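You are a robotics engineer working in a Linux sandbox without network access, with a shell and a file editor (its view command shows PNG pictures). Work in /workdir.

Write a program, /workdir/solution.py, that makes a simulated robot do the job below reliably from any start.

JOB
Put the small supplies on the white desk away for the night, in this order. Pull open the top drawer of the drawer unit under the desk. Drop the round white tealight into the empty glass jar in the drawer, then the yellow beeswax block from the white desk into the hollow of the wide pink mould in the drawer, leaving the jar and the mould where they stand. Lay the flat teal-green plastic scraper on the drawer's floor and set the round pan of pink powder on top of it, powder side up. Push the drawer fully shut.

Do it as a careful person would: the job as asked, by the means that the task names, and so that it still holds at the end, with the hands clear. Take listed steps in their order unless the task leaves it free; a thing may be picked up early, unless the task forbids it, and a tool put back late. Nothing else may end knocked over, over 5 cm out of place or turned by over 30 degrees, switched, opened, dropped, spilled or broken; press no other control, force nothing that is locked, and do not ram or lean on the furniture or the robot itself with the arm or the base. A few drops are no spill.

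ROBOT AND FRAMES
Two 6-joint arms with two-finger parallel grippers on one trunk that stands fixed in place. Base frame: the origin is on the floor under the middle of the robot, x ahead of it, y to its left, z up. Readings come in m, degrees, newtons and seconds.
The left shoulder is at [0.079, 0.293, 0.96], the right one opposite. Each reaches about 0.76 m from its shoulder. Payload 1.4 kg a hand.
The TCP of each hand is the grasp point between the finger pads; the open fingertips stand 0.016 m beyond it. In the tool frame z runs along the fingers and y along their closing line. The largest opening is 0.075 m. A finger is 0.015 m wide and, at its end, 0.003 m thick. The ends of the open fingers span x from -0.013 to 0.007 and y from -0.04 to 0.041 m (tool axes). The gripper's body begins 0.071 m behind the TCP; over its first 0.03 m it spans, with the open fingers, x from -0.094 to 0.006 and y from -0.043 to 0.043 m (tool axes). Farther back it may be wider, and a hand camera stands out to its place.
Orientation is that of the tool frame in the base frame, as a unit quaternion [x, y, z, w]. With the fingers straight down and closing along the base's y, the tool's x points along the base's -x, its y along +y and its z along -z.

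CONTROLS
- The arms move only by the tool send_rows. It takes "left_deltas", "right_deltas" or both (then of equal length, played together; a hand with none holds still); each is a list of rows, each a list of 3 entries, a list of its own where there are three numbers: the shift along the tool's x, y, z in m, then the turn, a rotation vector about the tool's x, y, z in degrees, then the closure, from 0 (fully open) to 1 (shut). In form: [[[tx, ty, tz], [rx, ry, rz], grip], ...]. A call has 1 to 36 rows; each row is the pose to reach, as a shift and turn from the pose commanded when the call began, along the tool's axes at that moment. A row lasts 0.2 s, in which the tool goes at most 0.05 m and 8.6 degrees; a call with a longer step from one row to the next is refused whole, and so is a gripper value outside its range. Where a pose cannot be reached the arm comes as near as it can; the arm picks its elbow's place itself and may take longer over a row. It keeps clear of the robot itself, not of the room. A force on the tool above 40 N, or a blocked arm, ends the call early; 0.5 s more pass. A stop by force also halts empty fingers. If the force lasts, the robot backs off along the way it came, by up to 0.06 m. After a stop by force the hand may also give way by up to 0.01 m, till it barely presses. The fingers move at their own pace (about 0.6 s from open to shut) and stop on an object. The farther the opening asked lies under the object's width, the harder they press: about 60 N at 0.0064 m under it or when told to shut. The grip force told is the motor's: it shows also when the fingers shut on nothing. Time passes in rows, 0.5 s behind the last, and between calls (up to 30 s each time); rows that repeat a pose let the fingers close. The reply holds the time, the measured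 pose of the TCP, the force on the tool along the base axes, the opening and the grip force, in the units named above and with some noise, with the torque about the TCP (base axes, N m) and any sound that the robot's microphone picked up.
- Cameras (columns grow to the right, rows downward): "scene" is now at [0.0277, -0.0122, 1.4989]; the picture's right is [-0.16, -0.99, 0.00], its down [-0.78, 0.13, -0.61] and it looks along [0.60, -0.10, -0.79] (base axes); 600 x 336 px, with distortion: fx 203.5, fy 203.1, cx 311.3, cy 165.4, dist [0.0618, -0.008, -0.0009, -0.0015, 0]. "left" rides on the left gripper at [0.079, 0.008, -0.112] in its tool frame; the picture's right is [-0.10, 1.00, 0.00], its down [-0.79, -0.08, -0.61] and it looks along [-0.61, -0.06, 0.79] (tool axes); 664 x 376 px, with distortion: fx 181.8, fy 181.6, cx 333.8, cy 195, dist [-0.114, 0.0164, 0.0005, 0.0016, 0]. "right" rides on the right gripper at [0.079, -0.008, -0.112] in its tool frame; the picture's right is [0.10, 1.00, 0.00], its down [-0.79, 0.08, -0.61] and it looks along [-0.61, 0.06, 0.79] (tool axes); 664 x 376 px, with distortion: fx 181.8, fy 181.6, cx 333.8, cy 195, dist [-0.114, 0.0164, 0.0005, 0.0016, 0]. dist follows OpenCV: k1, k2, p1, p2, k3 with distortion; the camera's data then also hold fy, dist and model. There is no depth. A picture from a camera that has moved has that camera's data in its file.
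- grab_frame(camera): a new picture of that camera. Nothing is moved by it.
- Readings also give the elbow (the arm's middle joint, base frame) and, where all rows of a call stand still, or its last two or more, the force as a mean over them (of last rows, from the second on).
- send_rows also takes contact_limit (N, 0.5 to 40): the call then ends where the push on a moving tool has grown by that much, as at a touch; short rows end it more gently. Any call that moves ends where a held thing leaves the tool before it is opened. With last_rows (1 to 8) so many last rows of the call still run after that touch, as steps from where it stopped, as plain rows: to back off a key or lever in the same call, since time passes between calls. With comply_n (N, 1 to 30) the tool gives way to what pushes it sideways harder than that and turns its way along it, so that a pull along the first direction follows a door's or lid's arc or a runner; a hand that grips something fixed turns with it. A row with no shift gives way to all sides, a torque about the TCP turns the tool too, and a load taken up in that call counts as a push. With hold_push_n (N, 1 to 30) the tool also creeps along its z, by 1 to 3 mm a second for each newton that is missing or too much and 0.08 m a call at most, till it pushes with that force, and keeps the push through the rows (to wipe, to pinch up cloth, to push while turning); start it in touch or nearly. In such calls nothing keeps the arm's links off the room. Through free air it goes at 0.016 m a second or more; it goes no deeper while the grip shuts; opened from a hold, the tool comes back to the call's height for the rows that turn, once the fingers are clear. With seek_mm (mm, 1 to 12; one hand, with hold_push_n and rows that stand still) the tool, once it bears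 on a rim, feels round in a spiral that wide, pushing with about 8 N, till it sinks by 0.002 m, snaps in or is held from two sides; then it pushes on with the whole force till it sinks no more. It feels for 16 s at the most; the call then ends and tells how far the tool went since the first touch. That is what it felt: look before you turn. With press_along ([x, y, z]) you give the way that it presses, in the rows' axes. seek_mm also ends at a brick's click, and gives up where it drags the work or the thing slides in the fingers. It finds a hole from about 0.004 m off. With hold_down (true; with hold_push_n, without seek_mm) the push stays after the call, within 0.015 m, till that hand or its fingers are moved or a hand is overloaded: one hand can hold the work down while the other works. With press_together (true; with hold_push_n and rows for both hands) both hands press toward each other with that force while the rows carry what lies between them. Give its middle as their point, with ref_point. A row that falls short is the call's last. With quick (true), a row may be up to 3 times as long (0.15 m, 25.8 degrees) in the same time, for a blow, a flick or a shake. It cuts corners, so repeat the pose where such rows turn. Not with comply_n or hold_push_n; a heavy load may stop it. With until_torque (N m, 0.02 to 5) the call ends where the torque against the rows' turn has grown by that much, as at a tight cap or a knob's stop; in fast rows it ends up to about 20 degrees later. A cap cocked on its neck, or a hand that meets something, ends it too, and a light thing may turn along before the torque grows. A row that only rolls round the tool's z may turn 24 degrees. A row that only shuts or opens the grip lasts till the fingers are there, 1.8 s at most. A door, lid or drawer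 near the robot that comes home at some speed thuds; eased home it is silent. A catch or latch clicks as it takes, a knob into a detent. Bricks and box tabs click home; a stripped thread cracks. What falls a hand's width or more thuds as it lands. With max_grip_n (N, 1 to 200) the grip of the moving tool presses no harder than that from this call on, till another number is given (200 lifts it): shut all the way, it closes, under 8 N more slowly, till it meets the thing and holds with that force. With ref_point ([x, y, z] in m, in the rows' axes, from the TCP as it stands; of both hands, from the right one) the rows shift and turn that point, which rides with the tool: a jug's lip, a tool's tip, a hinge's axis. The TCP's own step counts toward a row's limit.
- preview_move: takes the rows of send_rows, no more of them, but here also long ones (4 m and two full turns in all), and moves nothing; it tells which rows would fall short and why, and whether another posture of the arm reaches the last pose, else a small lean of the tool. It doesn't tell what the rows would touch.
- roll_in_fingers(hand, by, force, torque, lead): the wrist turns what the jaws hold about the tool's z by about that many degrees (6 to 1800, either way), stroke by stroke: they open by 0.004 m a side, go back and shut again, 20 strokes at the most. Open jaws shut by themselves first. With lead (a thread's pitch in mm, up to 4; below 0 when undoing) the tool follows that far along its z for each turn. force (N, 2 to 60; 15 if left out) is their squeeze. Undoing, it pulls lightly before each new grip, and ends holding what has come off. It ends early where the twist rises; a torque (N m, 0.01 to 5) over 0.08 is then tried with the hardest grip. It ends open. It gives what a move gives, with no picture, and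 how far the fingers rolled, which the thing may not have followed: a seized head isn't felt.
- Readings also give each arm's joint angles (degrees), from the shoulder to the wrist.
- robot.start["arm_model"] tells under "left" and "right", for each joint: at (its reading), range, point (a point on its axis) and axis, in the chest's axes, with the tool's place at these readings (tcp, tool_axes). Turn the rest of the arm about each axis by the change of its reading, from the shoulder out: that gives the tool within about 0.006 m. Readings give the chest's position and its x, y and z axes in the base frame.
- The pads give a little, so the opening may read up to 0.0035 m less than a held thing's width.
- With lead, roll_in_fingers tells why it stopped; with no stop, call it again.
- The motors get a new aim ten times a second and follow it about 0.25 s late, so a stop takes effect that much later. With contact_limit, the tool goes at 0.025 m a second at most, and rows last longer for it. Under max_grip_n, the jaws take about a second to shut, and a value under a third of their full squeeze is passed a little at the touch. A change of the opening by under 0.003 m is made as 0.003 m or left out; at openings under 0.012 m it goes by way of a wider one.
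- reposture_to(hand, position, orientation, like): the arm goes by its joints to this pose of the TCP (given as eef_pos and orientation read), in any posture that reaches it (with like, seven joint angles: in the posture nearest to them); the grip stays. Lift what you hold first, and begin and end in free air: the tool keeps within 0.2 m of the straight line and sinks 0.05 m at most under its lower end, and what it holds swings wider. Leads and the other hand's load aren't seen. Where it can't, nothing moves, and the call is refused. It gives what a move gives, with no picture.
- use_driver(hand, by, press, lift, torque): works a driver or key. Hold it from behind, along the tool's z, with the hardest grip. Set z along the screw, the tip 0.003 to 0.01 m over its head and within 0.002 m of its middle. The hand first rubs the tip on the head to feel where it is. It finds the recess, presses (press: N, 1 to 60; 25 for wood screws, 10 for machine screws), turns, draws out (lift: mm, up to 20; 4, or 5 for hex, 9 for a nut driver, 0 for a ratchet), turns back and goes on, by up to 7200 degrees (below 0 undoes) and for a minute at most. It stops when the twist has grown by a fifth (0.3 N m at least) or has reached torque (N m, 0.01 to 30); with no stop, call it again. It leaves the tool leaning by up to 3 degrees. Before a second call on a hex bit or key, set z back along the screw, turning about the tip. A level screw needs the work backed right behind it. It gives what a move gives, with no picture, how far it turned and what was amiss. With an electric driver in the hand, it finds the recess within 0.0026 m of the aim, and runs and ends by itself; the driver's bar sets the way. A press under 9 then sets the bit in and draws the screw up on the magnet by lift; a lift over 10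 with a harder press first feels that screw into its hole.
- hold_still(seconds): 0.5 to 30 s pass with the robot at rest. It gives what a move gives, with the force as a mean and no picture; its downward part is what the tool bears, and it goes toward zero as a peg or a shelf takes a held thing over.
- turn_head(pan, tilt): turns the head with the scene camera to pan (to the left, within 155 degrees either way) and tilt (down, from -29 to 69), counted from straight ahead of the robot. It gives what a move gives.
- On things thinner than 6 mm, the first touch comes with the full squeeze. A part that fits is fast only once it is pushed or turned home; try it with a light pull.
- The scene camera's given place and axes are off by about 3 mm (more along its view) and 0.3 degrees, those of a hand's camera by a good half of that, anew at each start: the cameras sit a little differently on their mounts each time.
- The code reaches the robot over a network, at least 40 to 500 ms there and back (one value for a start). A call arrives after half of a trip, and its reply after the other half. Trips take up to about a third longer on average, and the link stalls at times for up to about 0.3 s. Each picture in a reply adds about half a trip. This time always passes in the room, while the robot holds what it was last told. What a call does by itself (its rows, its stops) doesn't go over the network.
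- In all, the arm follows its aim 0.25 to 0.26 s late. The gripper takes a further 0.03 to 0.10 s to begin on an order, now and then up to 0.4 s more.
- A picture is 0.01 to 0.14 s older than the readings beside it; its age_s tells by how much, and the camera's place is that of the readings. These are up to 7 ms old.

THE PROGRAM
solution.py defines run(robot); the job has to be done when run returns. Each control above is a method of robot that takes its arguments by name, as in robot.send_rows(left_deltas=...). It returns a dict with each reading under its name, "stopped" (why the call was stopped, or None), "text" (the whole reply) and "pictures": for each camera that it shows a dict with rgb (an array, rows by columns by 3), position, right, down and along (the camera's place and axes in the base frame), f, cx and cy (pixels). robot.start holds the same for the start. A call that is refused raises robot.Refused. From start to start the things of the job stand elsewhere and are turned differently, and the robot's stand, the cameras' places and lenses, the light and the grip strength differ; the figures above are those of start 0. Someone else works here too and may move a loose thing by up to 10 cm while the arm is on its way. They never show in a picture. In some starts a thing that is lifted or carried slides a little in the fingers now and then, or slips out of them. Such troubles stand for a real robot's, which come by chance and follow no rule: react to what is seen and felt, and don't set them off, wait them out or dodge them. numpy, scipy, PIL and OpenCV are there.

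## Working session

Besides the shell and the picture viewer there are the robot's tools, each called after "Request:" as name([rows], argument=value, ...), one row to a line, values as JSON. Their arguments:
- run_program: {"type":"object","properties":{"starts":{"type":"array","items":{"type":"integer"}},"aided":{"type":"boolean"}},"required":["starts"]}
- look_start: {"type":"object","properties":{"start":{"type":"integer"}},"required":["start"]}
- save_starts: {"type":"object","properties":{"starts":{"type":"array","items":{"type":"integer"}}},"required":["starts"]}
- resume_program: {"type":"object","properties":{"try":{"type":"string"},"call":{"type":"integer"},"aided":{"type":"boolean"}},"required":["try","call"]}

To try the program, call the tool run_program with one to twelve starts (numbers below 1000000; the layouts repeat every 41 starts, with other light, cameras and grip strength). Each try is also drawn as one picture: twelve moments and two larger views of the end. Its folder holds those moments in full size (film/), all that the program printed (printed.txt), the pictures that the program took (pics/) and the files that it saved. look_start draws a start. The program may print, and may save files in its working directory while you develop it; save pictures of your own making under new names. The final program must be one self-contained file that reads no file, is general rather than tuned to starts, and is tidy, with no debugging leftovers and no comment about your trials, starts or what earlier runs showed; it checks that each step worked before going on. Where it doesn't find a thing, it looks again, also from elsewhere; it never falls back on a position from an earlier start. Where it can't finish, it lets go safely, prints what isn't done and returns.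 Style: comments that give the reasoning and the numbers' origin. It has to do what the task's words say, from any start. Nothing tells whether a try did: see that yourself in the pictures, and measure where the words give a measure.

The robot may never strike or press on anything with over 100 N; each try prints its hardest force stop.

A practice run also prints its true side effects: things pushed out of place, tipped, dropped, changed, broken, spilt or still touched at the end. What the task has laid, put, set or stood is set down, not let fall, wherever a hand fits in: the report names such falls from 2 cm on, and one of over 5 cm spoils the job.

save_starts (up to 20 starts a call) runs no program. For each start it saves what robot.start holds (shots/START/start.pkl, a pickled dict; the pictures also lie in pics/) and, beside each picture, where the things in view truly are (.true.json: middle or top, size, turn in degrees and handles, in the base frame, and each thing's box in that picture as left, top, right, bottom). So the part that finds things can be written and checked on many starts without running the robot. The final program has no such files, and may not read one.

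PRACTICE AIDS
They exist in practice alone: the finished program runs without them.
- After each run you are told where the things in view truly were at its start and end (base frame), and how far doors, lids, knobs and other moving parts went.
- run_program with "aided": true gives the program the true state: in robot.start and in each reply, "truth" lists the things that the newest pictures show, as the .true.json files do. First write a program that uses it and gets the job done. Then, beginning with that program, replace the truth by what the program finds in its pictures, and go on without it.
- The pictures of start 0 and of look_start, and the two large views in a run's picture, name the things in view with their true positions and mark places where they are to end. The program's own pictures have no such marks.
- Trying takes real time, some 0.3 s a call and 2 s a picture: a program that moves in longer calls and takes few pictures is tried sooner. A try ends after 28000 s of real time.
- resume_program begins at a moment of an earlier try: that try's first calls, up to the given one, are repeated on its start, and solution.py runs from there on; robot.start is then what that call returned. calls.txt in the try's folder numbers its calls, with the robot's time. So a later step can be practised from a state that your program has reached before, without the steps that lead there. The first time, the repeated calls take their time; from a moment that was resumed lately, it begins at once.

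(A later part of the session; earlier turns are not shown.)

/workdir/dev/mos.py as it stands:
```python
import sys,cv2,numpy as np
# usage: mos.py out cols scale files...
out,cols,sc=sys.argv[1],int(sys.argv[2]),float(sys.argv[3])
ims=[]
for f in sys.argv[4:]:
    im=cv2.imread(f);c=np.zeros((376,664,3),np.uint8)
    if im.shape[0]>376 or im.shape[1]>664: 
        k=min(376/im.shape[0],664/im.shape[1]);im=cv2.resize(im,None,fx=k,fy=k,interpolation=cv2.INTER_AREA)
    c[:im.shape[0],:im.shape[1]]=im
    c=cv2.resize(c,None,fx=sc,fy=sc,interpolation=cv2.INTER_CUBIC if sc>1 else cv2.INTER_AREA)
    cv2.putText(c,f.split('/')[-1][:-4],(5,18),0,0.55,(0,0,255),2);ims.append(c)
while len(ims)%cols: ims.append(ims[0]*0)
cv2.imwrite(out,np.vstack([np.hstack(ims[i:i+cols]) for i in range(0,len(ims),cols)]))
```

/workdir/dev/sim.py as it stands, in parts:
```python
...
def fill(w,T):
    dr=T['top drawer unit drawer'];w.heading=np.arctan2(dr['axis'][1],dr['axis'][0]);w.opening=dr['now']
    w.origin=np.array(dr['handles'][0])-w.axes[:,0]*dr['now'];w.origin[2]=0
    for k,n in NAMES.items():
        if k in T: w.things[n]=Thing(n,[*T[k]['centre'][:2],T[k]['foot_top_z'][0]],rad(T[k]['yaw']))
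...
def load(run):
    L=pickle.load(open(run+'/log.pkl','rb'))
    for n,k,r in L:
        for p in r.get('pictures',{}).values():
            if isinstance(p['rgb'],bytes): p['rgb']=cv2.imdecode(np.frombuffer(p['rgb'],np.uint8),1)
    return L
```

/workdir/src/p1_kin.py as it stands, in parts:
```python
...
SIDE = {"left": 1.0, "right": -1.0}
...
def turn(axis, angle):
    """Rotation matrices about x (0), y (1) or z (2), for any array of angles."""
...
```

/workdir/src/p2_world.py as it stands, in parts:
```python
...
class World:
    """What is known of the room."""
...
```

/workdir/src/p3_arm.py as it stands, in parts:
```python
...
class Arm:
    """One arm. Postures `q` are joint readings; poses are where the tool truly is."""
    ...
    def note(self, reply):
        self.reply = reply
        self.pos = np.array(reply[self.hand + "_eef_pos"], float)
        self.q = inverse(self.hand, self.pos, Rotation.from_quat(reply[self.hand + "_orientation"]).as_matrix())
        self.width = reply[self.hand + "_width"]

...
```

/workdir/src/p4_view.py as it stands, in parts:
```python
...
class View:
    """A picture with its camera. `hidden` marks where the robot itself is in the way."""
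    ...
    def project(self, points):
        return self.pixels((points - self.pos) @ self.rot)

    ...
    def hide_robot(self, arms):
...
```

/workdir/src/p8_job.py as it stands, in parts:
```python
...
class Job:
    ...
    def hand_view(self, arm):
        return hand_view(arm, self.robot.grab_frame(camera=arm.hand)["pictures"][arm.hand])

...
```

Request:
run_program(starts=[0,5], aided=true)

```text
start 0: the program ran to its end; ended at 76 s after 33 calls; force stops 0; side effects: none; picture: runs/008_start0/film.png
truly, at the start (base frame, m): top drawer unit drawer middle [0.84, 0.162, 0.554], slid to 0.0 (shut 0.0, open 0.535); tealight middle [0.496, 0.151, 0.758], turned -144.0 degrees; yellow beeswax block middle [0.725, 0.203, 0.758], turned 144.0 degrees; green plastic wax scraper middle [0.712, 0.298, 0.753], turned 61.0 degrees; pan of pink mica middle [0.56, 0.299, 0.756], turned 38.0 degrees
truly, at the end (base frame, m): top drawer unit drawer middle [0.474, -0.204, 0.554], slid to 0.5171 (shut 0.0, open 0.535); tealight middle [0.496, 0.151, 0.758], turned -144.0 degrees; spare candle jar middle [0.602, -0.206, 0.571], turned -171.0 degrees; yellow beeswax block middle [0.725, 0.203, 0.758], turned 144.0 degrees; flat pink lotus mould middle [0.6, -0.022, 0.555], turned -13.0 degrees; green plastic wax scraper middle [0.712, 0.298, 0.753], turned 61.0 degrees; top drawer unit drawer inside top [0.52, -0.158, 0.537], turned -45.0 degrees; pan of pink mica middle [0.56, 0.299, 0.756], turned 38.0 degrees; warming plate cord middle [0.805, 0.325, 0.757]; red glue tape roller middle [0.811, 0.122, 0.758], turned -45.0 degrees; blue hand fan middle [0.691, 0.617, 0.768], turned -29.0 degrees
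truly, parts that move: top drawer unit drawer slides from 0 (shut) to 535 (open) mm: 0 at the start, 0 to 517.1 on the way, 517.1 at the end; middle drawer unit drawer slides from 0 (shut) to 535 (open) mm: 0 at the start, 0 to 0 on the way, 0 at the end; front wick peg jaw turns from 0 (shut) to 14 (open) degrees: -0 at the start, -0 to -0 on the way, -0 at the end; middle wick peg jaw turns from 0 (shut) to 14 (open) degrees: -0 at the start, -0 to -0 on the way, -0 at the end; back wick peg jaw turns from 0 (shut) to 14 (open) degrees: -0 at the start, -0 to -0 on the way, -0 at the end; dial turns from 0 (shut) to 355 (open) degrees: 0 at the start, 0 to 0 on the way, 0 at the end
jar [-0.3686  0.0912  0.537 ] -36.0
mould [-0.4973 -0.0403  0.537 ] 122.0

start 5: the program ran to its end; ended at 104 s after 43 calls; force stops 0; side effects: none; picture: runs/008_start5/film.png
truly, at the start (base frame, m): top drawer unit drawer middle [0.48, 0.608, 0.554], slid to 0.0 (shut 0.0, open 0.535); tealight middle [0.464, 0.506, 0.758], turned 47.0 degrees; yellow beeswax block middle [0.433, 0.412, 0.758], turned -14.0 degrees; green plastic wax scraper middle [0.573, 0.526, 0.753], turned -23.0 degrees; pan of pink mica middle [0.292, 0.6, 0.756], turned -105.0 degrees
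truly, at the end (base frame, m): top drawer unit drawer middle [0.48, 0.103, 0.554], slid to 0.5049 (shut 0.0, open 0.535); tealight middle [0.464, 0.506, 0.758], turned 47.0 degrees; spare candle jar middle [0.579, 0.195, 0.571], turned 13.0 degrees; yellow beeswax block middle [0.433, 0.412, 0.758], turned -14.0 degrees; flat pink lotus mould middle [0.445, 0.331, 0.555], turned -39.0 degrees; green plastic wax scraper middle [0.573, 0.526, 0.753], turned -23.0 degrees; top drawer unit drawer inside top [0.48, 0.168, 0.537], turned 0.0 degrees; pan of pink mica middle [0.292, 0.6, 0.756], turned -105.0 degrees; warming plate cord middle [0.34, 0.699, 0.757]; fan button middle [0.059, 0.804, 0.779], slid to -0.0 (shut 0.0, open 0.002); blue hand fan middle [0.053, 0.825, 0.768], turned 16.0 degrees; dial middle [0.49, 0.8, 0.798], turned to 0.0 degrees (shut 0.0, open 355.0); fan rotor middle [0.039, 0.873, 0.768], turned to 0.0 degrees (shut 0.0, open 360.0); kitchen timer middle [0.49, 0.8, 0.767], turned 0.0 degrees; red glue tape roller middle [0.595, 0.604, 0.758], turned 0.0 degrees
truly, parts that move: top drawer unit drawer slides from 0 (shut) to 535 (open) mm: 0 at the start, 0 to 504.9 on the way, 504.9 at the end; middle drawer unit drawer slides from 0 (shut) to 535 (open) mm: 0 at the start, 0 to 0 on the way, 0 at the end; front wick peg jaw turns from 0 (shut) to 14 (open) degrees: -0 at the start, -0 to -0 on the way, -0 at the end; middle wick peg jaw turns from 0 (shut) to 14 (open) degrees: -0 at the start, -0 to -0 on the way, -0 at the end; back wick peg jaw turns from 0 (shut) to 14 (open) degrees: -0 at the start, -0 to -0 on the way, -0 at the end; dial turns from 0 (shut) to 355 (open) degrees: 0 at the start, 0 to 0 on the way, 0 at the end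; fan button slides from 0 (shut) to 2 (open) mm: -0 at the start, -0 to -0 on the way, -0 at the end; fan rotor turns from 0 (shut) to 360 (open) degrees: 0 at the start, 0 to 0 on the way, 0 at the end
jar [-0.3879  0.099   0.537 ] 103.0
mould [-0.5239 -0.035   0.537 ] 51.0
```

```bash
cd /workdir; cat runs/008_start0/trace.txt; cat runs/008_start5/trace.txt; ls runs/008_start0/pics; python3 dev/mos.py /tmp/m.png 3 0.9 runs/008_start0/pics/*.png
```

```text
  #1 4.2 l n=18 [0.0666, 0.5289, 1.026] F[0.9, 2.9, 3.0] w=0.075 g=0.0  
  #2 8.4 r n=18 [0.0659, -0.5298, 1.0252] F[2.1, -2.2, 0.2] w=0.075 g=0.1  
  #3 turn_head {'pan': 1.338084288295185, 'tilt': 55.0998667454574} 
  #4 grab_frame {'camera': 'scene'} 
  #5 turn_head {'pan': 7.3569062704519474, 'tilt': 48.69360863137235} 
  #6 grab_frame {'camera': 'scene'} 
slide right [ 0.6463 -0.0332  0.5687] [ 0.6562  0.4107 -0.633 ] 0.012 0.53
  #7 12.8 r n=3 [0.066, -0.5296, 1.0257] F[0.4, -3.0, 2.1] w=0.042 g=0.0  
  #8 19.8 r n=32 [0.6127, -0.0519, 0.6023] F[-7.9, -2.8, 7.2] w=0.042 g=0.1  
  #9 grab_frame {'camera': 'right'} 
  #10 21.4 r n=4 [0.6152, -0.0521, 0.6015] F[-5.1, -1.4, 3.6] w=0.042 g=0.1  
  #11 25.7 r n=18 [0.6448, -0.0362, 0.5647] F[-4.8, -1.3, 3.9] w=0.042 g=0.0  
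  #12 28.7 r n=7 [0.6467, -0.0354, 0.5655] F[1.8, 0.4, -0.7] w=0.0118 g=38.4  
held 0.0118 [-0.0002  0.0022  0.5655] [-0.0015  0.0003  0.5687]
  #13 36.5 r n=36 [0.3078, -0.372, 0.5738] F[3.1, 5.5, -0.3] w=0.0117 g=38.0  
  #14 38.0 r n=5 [0.2782, -0.4032, 0.5757] F[5.0, 4.9, -0.2] w=0.0117 g=38.0  
opening 0.520642722987655 0.0117
  #15 39.4 r n=3 [0.2788, -0.4027, 0.576] F[1.2, 1.0, 0.4] w=0.0417 g=0.0  ["right hand out of reach, approached as far as the arm can: row 1 (row 1: the arm can't take that pose from this posture; short by 0.0 m and 4.0 degrees)"]
  #16 41.4 r n=7 [0.2402, -0.4329, 0.6018] F[0.6, -0.4, -3.8] w=0.0417 g=0.1  
  #17 grab_frame {'camera': 'right'} 
  #18 42.8 l n=3 [0.0659, 0.5276, 1.0251] F[0.2, 1.7, 1.0] w=0.075 g=0.0  
  #19 46.8 r n=17 [0.0676, -0.5431, 1.0263] F[-0.8, 0.6, -2.3] w=0.0417 g=0.0  
  #20 48.2 r n=3 [0.0667, -0.543, 1.0266] F[1.3, 0.5, -1.9] w=0.0747 g=0.0  
  #21 turn_head {'pan': -18.931427611937362, 'tilt': 61.81619479191887} 
  #22 grab_frame {'camera': 'scene'} 
  #23 53.9 r n=18 [0.4129, -0.3434, 0.6876] F[-2.1, 1.4, 2.1] w=0.0747 g=0.0  
  #24 grab_frame {'camera': 'right'} 
  #25 57.8 r n=16 [0.5315, -0.1271, 0.7061] F[1.7, 1.4, -0.2] w=0.0747 g=0.2  
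  #26 grab_frame {'camera': 'right'} 
  #27 60.8 r n=11 [0.5934, -0.0791, 0.9747] F[2.2, 1.5, -1.4] w=0.0747 g=0.0  
  #28 grab_frame {'camera': 'right'} 
  #29 66.8 r n=26 [0.0645, -0.5349, 1.0153] F[-0.2, 1.6, -1.3] w=0.0747 g=0.0  
  #30 72.4 l n=25 [0.634, 0.1651, 0.8607] F[-10.5, 2.7, -1.2] w=0.075 g=0.1  
  #31 grab_frame {'camera': 'left'} 
  #32 76.4 l n=16 [0.523, 0.2376, 0.8436] F[2.8, -0.5, -0.6] w=0.075 g=0.0  
  #33 grab_frame {'camera': 'left'} 
  #1 3.8 l n=16 [0.0674, 0.5316, 1.0264] F[-0.6, -2.5, -2.8] w=0.075 g=0.0  
  #2 9.1 r n=24 [0.064, -0.5284, 1.023] F[1.5, -3.8, 3.2] w=0.075 g=0.1  
  #3 turn_head {'pan': -2.172024550367123, 'tilt': 54.21841858904376} 
  #4 grab_frame {'camera': 'scene'} 
  #5 turn_head {'pan': 44.94440003733305, 'tilt': 51.75170534711083} 
  #6 grab_frame {'camera': 'scene'} 
slide left [0.4815 0.3331 0.5694] [ 0.766   0.5567 -0.3214] 0.012 0.265
  #7 13.9 l n=3 [0.0675, 0.5321, 1.0264] F[0.9, -2.1, -1.5] w=0.0419 g=0.1  
  #8 21.3 l n=33 [0.4387, 0.3078, 0.5853] F[0.7, 0.6, -1.0] w=0.0419 g=0.0  
  #9 grab_frame {'camera': 'left'} 
  #10 22.6 l n=3 [0.4428, 0.3049, 0.5846] F[0.3, 1.7, -1.9] w=0.0419 g=0.1  
  #11 24.8 l n=8 [0.4786, 0.3322, 0.5674] F[-1.9, -0.8, 3.2] w=0.0419 g=0.1  
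  #12 27.8 l n=7 [0.4793, 0.3327, 0.5668] F[-1.0, -0.8, 1.1] w=0.0118 g=33.9  
held 0.0118 [-0.0007 -0.0007  0.5668] [-0.0011  0.0015  0.5694]
  #13 33.3 l n=25 [0.4774, 0.095, 0.57] F[-3.7, 8.2, 7.6] w=0.0118 g=34.0  
opening 0.2377 0.0118
  #14 34.7 l n=3 [0.4792, 0.0734, 0.5699] F[-3.2, 2.7, 3.5] w=0.0418 g=0.1  
  #15 37.0 l n=8 [0.4428, 0.0439, 0.5885] F[1.5, -4.7, -4.9] w=0.0418 g=0.0  
  #16 grab_frame {'camera': 'left'} 
  #17 44.1 l n=31 [0.0675, 0.5296, 1.0241] F[0.9, 3.2, 3.1] w=0.0418 g=0.1  
slide right [0.4807 0.0961 0.5694] [ 0.342   0.883  -0.3214] 0.012 0.53
  #18 45.8 r n=3 [0.0631, -0.5277, 1.0229] F[0.3, -0.7, -1.0] w=0.0419 g=0.2  
  #19 53.5 r n=36 [0.4642, 0.0539, 0.588] F[2.1, -0.3, -1.5] w=0.0419 g=0.1  
  #20 grab_frame {'camera': 'right'} 
  #21 55.0 r n=4 [0.4625, 0.0542, 0.5862] F[-2.1, -0.3, 5.7] w=0.0419 g=0.1  
  #22 58.0 r n=12 [0.4826, 0.0954, 0.5716] F[-6.7, -5.2, 9.4] w=0.0419 g=0.1  
  #23 61.0 r n=7 [0.4858, 0.1004, 0.5846] F[2.5, 1.2, 0.1] w=0.0118 g=32.5  
held 0.0118 [0.2316 0.0058 0.5846] [0.2359 0.0007 0.5694]
  #24 65.3 r n=19 [0.4868, -0.1868, 0.5788] F[2.5, 6.8, -1.2] w=0.0118 g=31.6  
opening 0.5249 0.0118
  #25 67.1 r n=3 [0.4863, -0.1852, 0.579] F[0.1, 0.7, 0.3] w=0.0418 g=0.0  
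  #26 69.3 r n=8 [0.468, -0.2289, 0.5918] F[1.4, 0.7, -4.2] w=0.0418 g=0.1  
  #27 grab_frame {'camera': 'right'} 
  #28 70.8 l n=3 [0.0673, 0.5273, 1.0247] F[0.4, -0.1, -0.5] w=0.0749 g=0.1  
  #29 76.5 r n=26 [0.0674, -0.5274, 1.0273] F[2.0, -2.0, 1.2] w=0.0418 g=0.0  
  #30 77.9 r n=3 [0.0667, -0.5271, 1.0271] F[0.0, -0.8, 0.8] w=0.0749 g=0.1  
  #31 turn_head {'pan': 13.58657631444651, 'tilt': 62.886866895253775} 
  #32 grab_frame {'camera': 'scene'} 
  #33 85.4 r n=27 [0.5043, -0.0295, 0.7067] F[-1.2, -1.3, 0.9] w=0.0749 g=0.2  
  #34 grab_frame {'camera': 'right'} 
  #35 91.5 r n=27 [0.0659, -0.5289, 1.0247] F[1.5, 0.9, -0.4] w=0.0749 g=0.1  
  #36 96.4 l n=21 [0.4838, 0.2159, 0.7073] F[-3.2, 1.1, 0.9] w=0.0749 g=0.1  
  #37 grab_frame {'camera': 'left'} 
  #38 99.6 l n=12 [0.546, 0.4702, 0.8575] F[12.9, 3.7, -1.4] w=0.0749 g=0.1  
  #39 grab_frame {'camera': 'left'} 
  #40 102.0 l n=8 [0.3984, 0.5054, 0.8554] F[2.5, 0.6, -0.8] w=0.0749 g=0.0  
  #41 grab_frame {'camera': 'left'} 
  #42 104.3 l n=8 [0.2078, 0.5189, 0.8459] F[2.9, 3.8, -0.9] w=0.0749 g=0.0  
  #43 grab_frame {'camera': 'left'} 
000_left.json
000_left.png
000_right.json
000_right.png
000_scene.json
000_scene.png
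005_scene.json
005_scene.png
007_scene.json
007_scene.png
011_right.json
011_right.png
021_right.json
021_right.png
028_scene.json
028_scene.png
030_right.json
030_right.png
033_right.json
033_right.png
035_right.json
035_right.png
040_left.json
040_left.png
042_left.json
042_left.png
```

View /tmp/m.png

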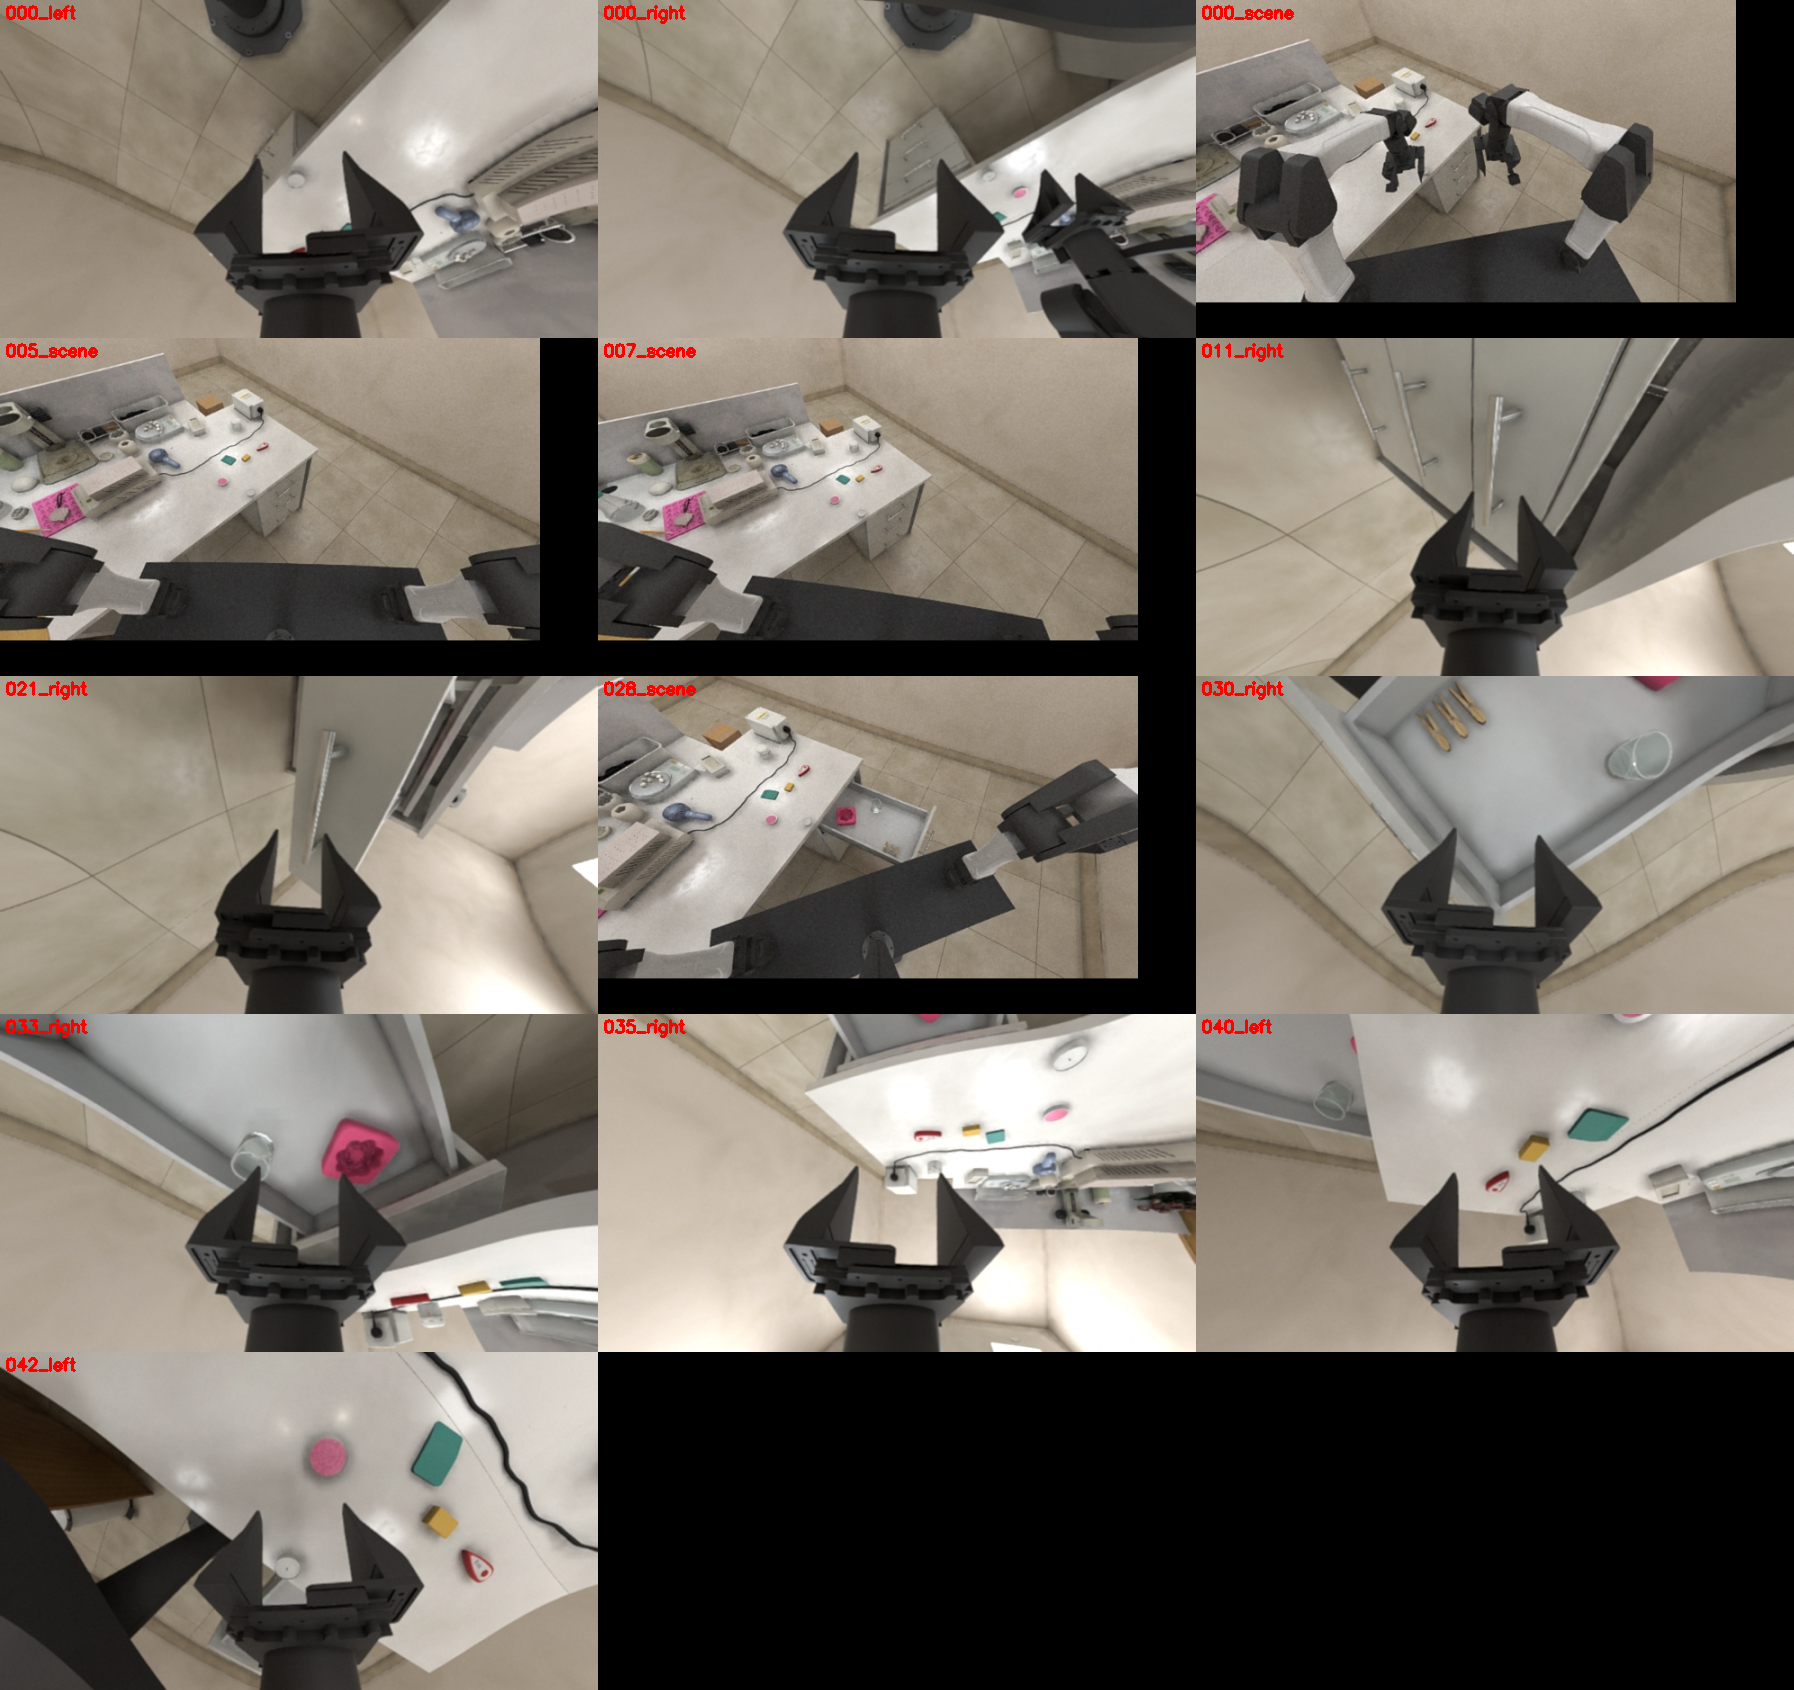

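```bash
cd /workdir; cat > /tmp/t2.py <<'E'
exec(open('/workdir/dev/sim.py').read())
L=load('runs/008_start5')
for i,(n,k,r) in enumerate(L):
    T={t['name']:t for t in r.get('truth') or []}
    d=T.get('top drawer unit drawer')
    print(i,n,r.get('time_s'),d and (d['now'],d['handles']), len(T))
print(L[12][2]['text'])
print(L[34][2]['truth'])
E
python3 /tmp/t2.py; python3 dev/mos.py /tmp/m.png 3 0.9 $(ls runs/008_start5/pics/*.png | tail -n +4)
```

```text
0 start 0.0 (0.0, [[0.48, 0.332, 0.57]]) 5
1 send_rows 3.8 (0.0, [[0.48, 0.332, 0.57]]) 8
2 send_rows 9.1 (0.0, [[0.48, 0.332, 0.57]]) 8
3 turn_head 10.4 (0.0, [[0.48, 0.332, 0.57]]) 8
4 grab_frame None (0.0, [[0.48, 0.332, 0.57]]) 6
5 turn_head 12.1 (0.0, [[0.48, 0.332, 0.57]]) 6
6 grab_frame None (0.0, [[0.48, 0.332, 0.57]]) 7
7 send_rows 13.9 (0.0, [[0.48, 0.332, 0.57]]) 7
8 send_rows 21.3 (0.0, [[0.48, 0.332, 0.57]]) 8
9 grab_frame None (0.0, [[0.48, 0.332, 0.57]]) 8
10 send_rows 22.6 (0.0, [[0.48, 0.332, 0.57]]) 8
11 send_rows 24.8 (0.0, [[0.48, 0.332, 0.57]]) 8
12 send_rows 27.8 (-0.0, [[0.48, 0.332, 0.57]]) 8
13 send_rows 33.3 (0.2296, [[0.48, 0.102, 0.57]]) 5
14 send_rows 34.7 (0.2297, [[0.48, 0.102, 0.57]]) 5
15 send_rows 37.0 (0.2297, [[0.48, 0.102, 0.57]]) 5
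16 grab_frame None (0.2297, [[0.48, 0.102, 0.57]]) 5
17 send_rows 44.1 (0.2297, [[0.48, 0.102, 0.57]]) 7
18 send_rows 45.8 (0.2297, [[0.48, 0.102, 0.57]]) 7
19 send_rows 53.5 (0.2297, [[0.48, 0.102, 0.57]]) 7
20 grab_frame None (0.2297, [[0.48, 0.102, 0.57]]) 7
21 send_rows 55.0 (0.2297, [[0.48, 0.102, 0.57]]) 7
22 send_rows 58.0 (0.2297, [[0.48, 0.102, 0.57]]) 7
23 send_rows 61.0 (0.2298, [[0.48, 0.102, 0.57]]) 7
24 send_rows 65.3 (0.5049, [[0.48, -0.173, 0.57]]) 8
25 send_rows 67.1 (0.5049, [[0.48, -0.173, 0.57]]) 8
26 send_rows 69.3 (0.5049, [[0.48, -0.173, 0.57]]) 8
27 grab_frame None (0.5049, [[0.48, -0.173, 0.57]]) 8
28 send_rows 70.8 (0.5049, [[0.48, -0.173, 0.57]]) 8
29 send_rows 76.5 (0.5049, [[0.48, -0.173, 0.57]]) 8
30 send_rows 77.9 (0.5049, [[0.48, -0.173, 0.57]]) 8
31 turn_head 79.3 (0.5049, [[0.48, -0.173, 0.57]]) 8
32 grab_frame None (0.5049, [[0.48, -0.173, 0.57]]) 11
33 send_rows 85.4 (0.5049, [[0.48, -0.173, 0.57]]) 14
34 grab_frame None (0.5049, [[0.48, -0.173, 0.57]]) 14
35 send_rows 91.5 (0.5049, [[0.48, -0.173, 0.57]]) 11
36 send_rows 96.4 (0.5049, [[0.48, -0.173, 0.57]]) 13
37 grab_frame None (0.5049, [[0.48, -0.173, 0.57]]) 13
38 send_rows 99.6 (0.5049, [[0.48, -0.173, 0.57]]) 13
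39 grab_frame None (0.5049, [[0.48, -0.173, 0.57]]) 13
40 send_rows 102.0 (0.5049, [[0.48, -0.173, 0.57]]) 13
41 grab_frame None (0.5049, [[0.48, -0.173, 0.57]]) 13
42 send_rows 104.3 (0.5049, [[0.48, -0.173, 0.57]]) 13
43 grab_frame None (0.5049, [[0.48, -0.173, 0.57]]) 15
time_s: 27.8
left_eef_pos: [0.4793, 0.3327, 0.5668]
left_orientation: [0.203, 0.789, 0.448, 0.369]
left_force: [-1.0, -0.8, 1.1]
left_mean force: [-0.71, -0.74, 2.13]
left_moment: [0.02, -0.02, 0.01]
left_width: 0.0118
left_grip_force: 33.9
left_joint angles: [15.4, 97.3, 0.0, 99.6, -77.8, 137.8, -42.6]
left_elbow: [0.3321, 0.2251, 0.9271]
right_eef_pos: [0.0631, -0.528, 1.0229]
right_orientation: [0.695, 0.717, -0.043, 0.038]
right_force: [1.0, -1.1, 1.4]
right_mean force: [1.0, -2.17, 0.78]
right_moment: [0.0, 0.04, -0.03]
right_width: 0.075
right_grip_force: 0.0
right_joint angles: [-88.8, -5.2, 0.0, 99.0, 79.7, 90.5, -0.5]
right_elbow: [0.0601, -0.296, 1.223]
left joints allow a turn about the tool's z of: [70.0, -70.0]
chest position: [-0.0002, -0.0003, 0.9599]
chest axes: [[1.0, 0.0, 0.0], [0.0, 1.0, 0.0], [0.0, 0.0, 1.0]]
head pan, tilt: [45.0, 51.7]
[{'name': 'top drawer unit drawer', 'centre': [0.48, 0.103, 0.554], 'handles': [[0.48, -0.173, 0.57]], 'moves': 'slides', 'axis': [0.0, -1.0, 0.0], 'now': 0.5049, 'shut_open': [0.0, 0.535]}, {'name': 'tealight', 'centre': [0.464, 0.506, 0.758], 'size': [0.038, 0.038, 0.017], 'yaw': 47.0, 'tilt': 0, 'foot_top_z': [0.75, 0.767]}, {'name': 'spare candle jar', 'centre': [0.579, 0.195, 0.571], 'size': [0.063, 0.061, 0.068], 'yaw': 13.0, 'tilt': 0, 'foot_top_z': [0.537, 0.605]}, {'name': 'yellow beeswax block', 'centre': [0.433, 0.412, 0.758], 'size': [0.045, 0.03, 0.016], 'yaw': -14.0, 'tilt': 0, 'foot_top_z': [0.75, 0.766]}, {'name': 'flat pink lotus mould',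 'centre': [0.445, 0.331, 0.555], 'size': [0.11, 0.11, 0.035], 'yaw': -39.0, 'tilt': 0, 'foot_top_z': [0.537, 0.572]}, {'name': 'green plastic wax scraper', 'centre': [0.573, 0.526, 0.753], 'size': [0.075, 0.05, 0.007], 'yaw': -23.0, 'tilt': 0, 'foot_top_z': [0.75, 0.757]}, {'name': 'top drawer unit drawer inside', 'top': [0.48, 0.168, 0.537], 'size': [0.321, 0.546], 'yaw': 0.0}, {'name': 'pan of pink mica', 'centre': [0.292, 0.6, 0.756], 'size': [0.05, 0.05, 0.012], 'yaw': -105.0, 'tilt': 0, 'foot_top_z': [0.75, 0.762]}, {'name': 'wooden wick peg', 'centre': [0.366, -0.036, 0.542], 'size': [0.072, 0.008, 0.01], 'yaw': 0.0, 'tilt': 0, 'foot_top_z': [0.537, 0.547]}, {'name': 'front wick peg jaw', 'centre': [0.369, -0.028, 0.542], 'moves': 'turns', 'axis': [0.0, 0.0, 1.0], 'pivot': [0.37, -0.032, 0.542], 'now': -0.0, 'shut_open': [0.0, 14.0]}, {'name': 'wooden wick peg', 'centre': [0.366, -0.004, 0.542], 'size': [0.072, 0.008, 0.01], 'yaw': 3.0, 'tilt': 0, 'foot_top_z': [0.537, 0.547]}, {'name': 'middle wick peg jaw', 'centre': [0.369, 0.004, 0.542], 'moves': 'turns', 'axis': [0.0, 0.0, 1.0], 'pivot': [0.37, 0.0, 0.542], 'now': -0.0, 'shut_open': [0.0, 14.0]}, {'name': 'wooden wick peg', 'centre': [0.366, 0.027, 0.542], 'size': [0.072, 0.008, 0.01], 'yaw': 6.0, 'tilt': 0, 'foot_top_z': [0.537, 0.547]}, {'name': 'back wick peg jaw', 'centre': [0.369, 0.036, 0.542], 'moves': 'turns', 'axis': [0.0, 0.0, 1.0], 'pivot': [0.37, 0.032, 0.542], 'now': -0.0, 'shut_open': [0.0, 14.0]}, {'name': 'blue hand fan', 'centre': [0.053, 0.825, 0.768], 'size': [0.086, 0.185, 0.037], 'yaw': 16.0, 'tilt': 0, 'foot_top_z': [0.75, 0.787]}, {'name': 'warming plate', 'centre': [-0.163, 0.788, 0.804], 'size': [0.291, 0.164, 0.109], 'yaw': 2.0, 'tilt': 0, 'foot_top_z': [0.75, 0.859]}]
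```

View /tmp/m.png

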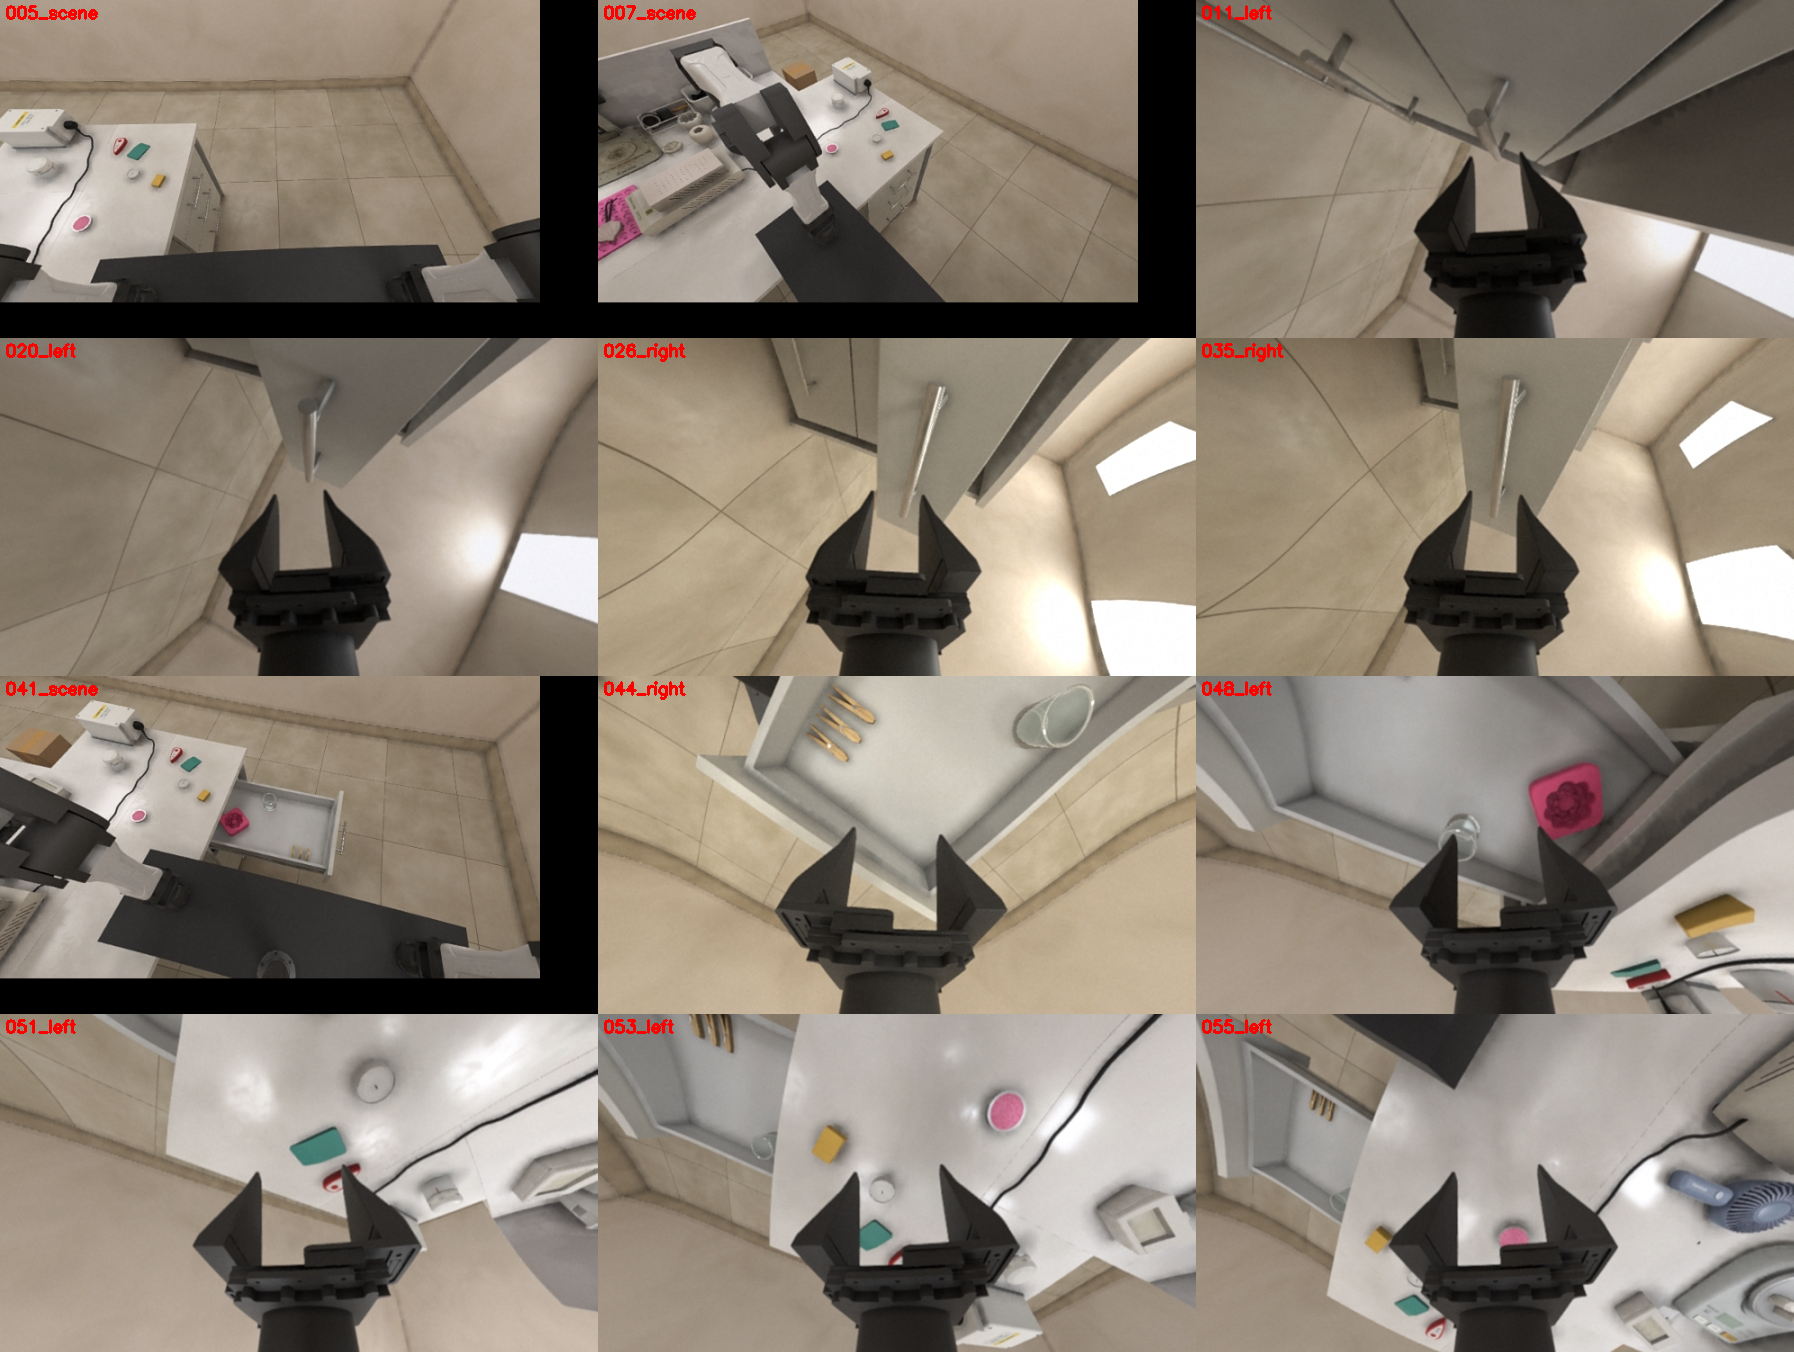

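```bash
cd /workdir; cat >> dev/sim.py <<'E'
def replay(run):
    """yield (index, camera, view, world(truth), arms, truthdict) for each picture of a run"""
    L=load(run);class_=type('R',(),{'start':L[0][2]});w=World();A=[Arm(class_,h,w) for h in SIDE];A[0].other,A[1].other=A[1],A[0];T={}
    for i,(n,k,r) in enumerate(L):
        for t in r.get('truth') or []: T[t['name']]=t
        if 'top drawer unit drawer' in T: fill(w,T)
        if 'left_eef_pos' in r:
            for a in A: a.note(r)
        if n=='grab_frame':
            c=k['camera'];p=r['pictures'][c]
            if c=='scene': v=View(p);v.hide_robot(A)
            else: v=hand_view(A[c=='right'],p)
            yield i,c,v,w,A,T
def plan_img(v,centre,half,res,yaw=0):
    g=np.arange(-half,half,res);y,x=np.meshgrid(-g,-g);P=np.array(centre)+np.stack([x,y,0*x],-1)@turn(2,yaw).T
    uv=v.project(P).astype(np.float32);return cv2.remap(v.rgb,uv[...,0],uv[...,1],cv2.INTER_CUBIC).clip(0,255).astype(np.uint8)
def save(name,ims,cols):
    ims=list(ims)
    while len(ims)%cols: ims.append(ims[0]*0)
    cv2.imwrite(name,np.vstack([np.hstack(ims[i:i+cols]) for i in range(0,len(ims),cols)])[...,::-1])
E
cat > /tmp/t3.py <<'E'
exec(open('/workdir/dev/sim.py').read())
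ims=[]
for run,idx in (('008_start0',(24,26)),('008_start5',(34,37))):
  for i,c,v,w,A,T in replay('runs/'+run):
    if i in idx:
      for n in ('jar','mould'):
        t=w.things[n];top=t.pos+[0,0,t.height]
        if n=='mould' and i==idx[0]: continue
        im=plan_img(v,top,0.09,0.0004,t.yaw)
        for r in (0.0315,) if n=='jar' else (0.04,): cv2.circle(im,(225,225),int(r/0.0004),(0,255,0),1)
        ims.append(im);print(run,i,n,v.pos-top,np.degrees(A[c=='right'].offset))
save('/tmp/m.png',ims,3)
E
python3 /tmp/t3.py
```

```text
008_start0 24 jar [-0.198 -0.102  0.215] [-0.491 -2.47  -1.21   0.504]
008_start0 26 jar [-0.167  0.076  0.199] [-0.637 -2.453 -1.379  0.572]
008_start0 26 mould [-0.165 -0.108  0.232] [-0.637 -2.453 -1.379  0.572]
008_start5 34 jar [-0.117 -0.18   0.225] [ 0.651  2.325 -2.88  -2.777]
008_start5 37 jar [-0.165 -0.015  0.216] [ 0.069 -0.375  0.195  1.872]
008_start5 37 mould [-0.031 -0.151  0.249] [ 0.069 -0.375  0.195  1.872]
```

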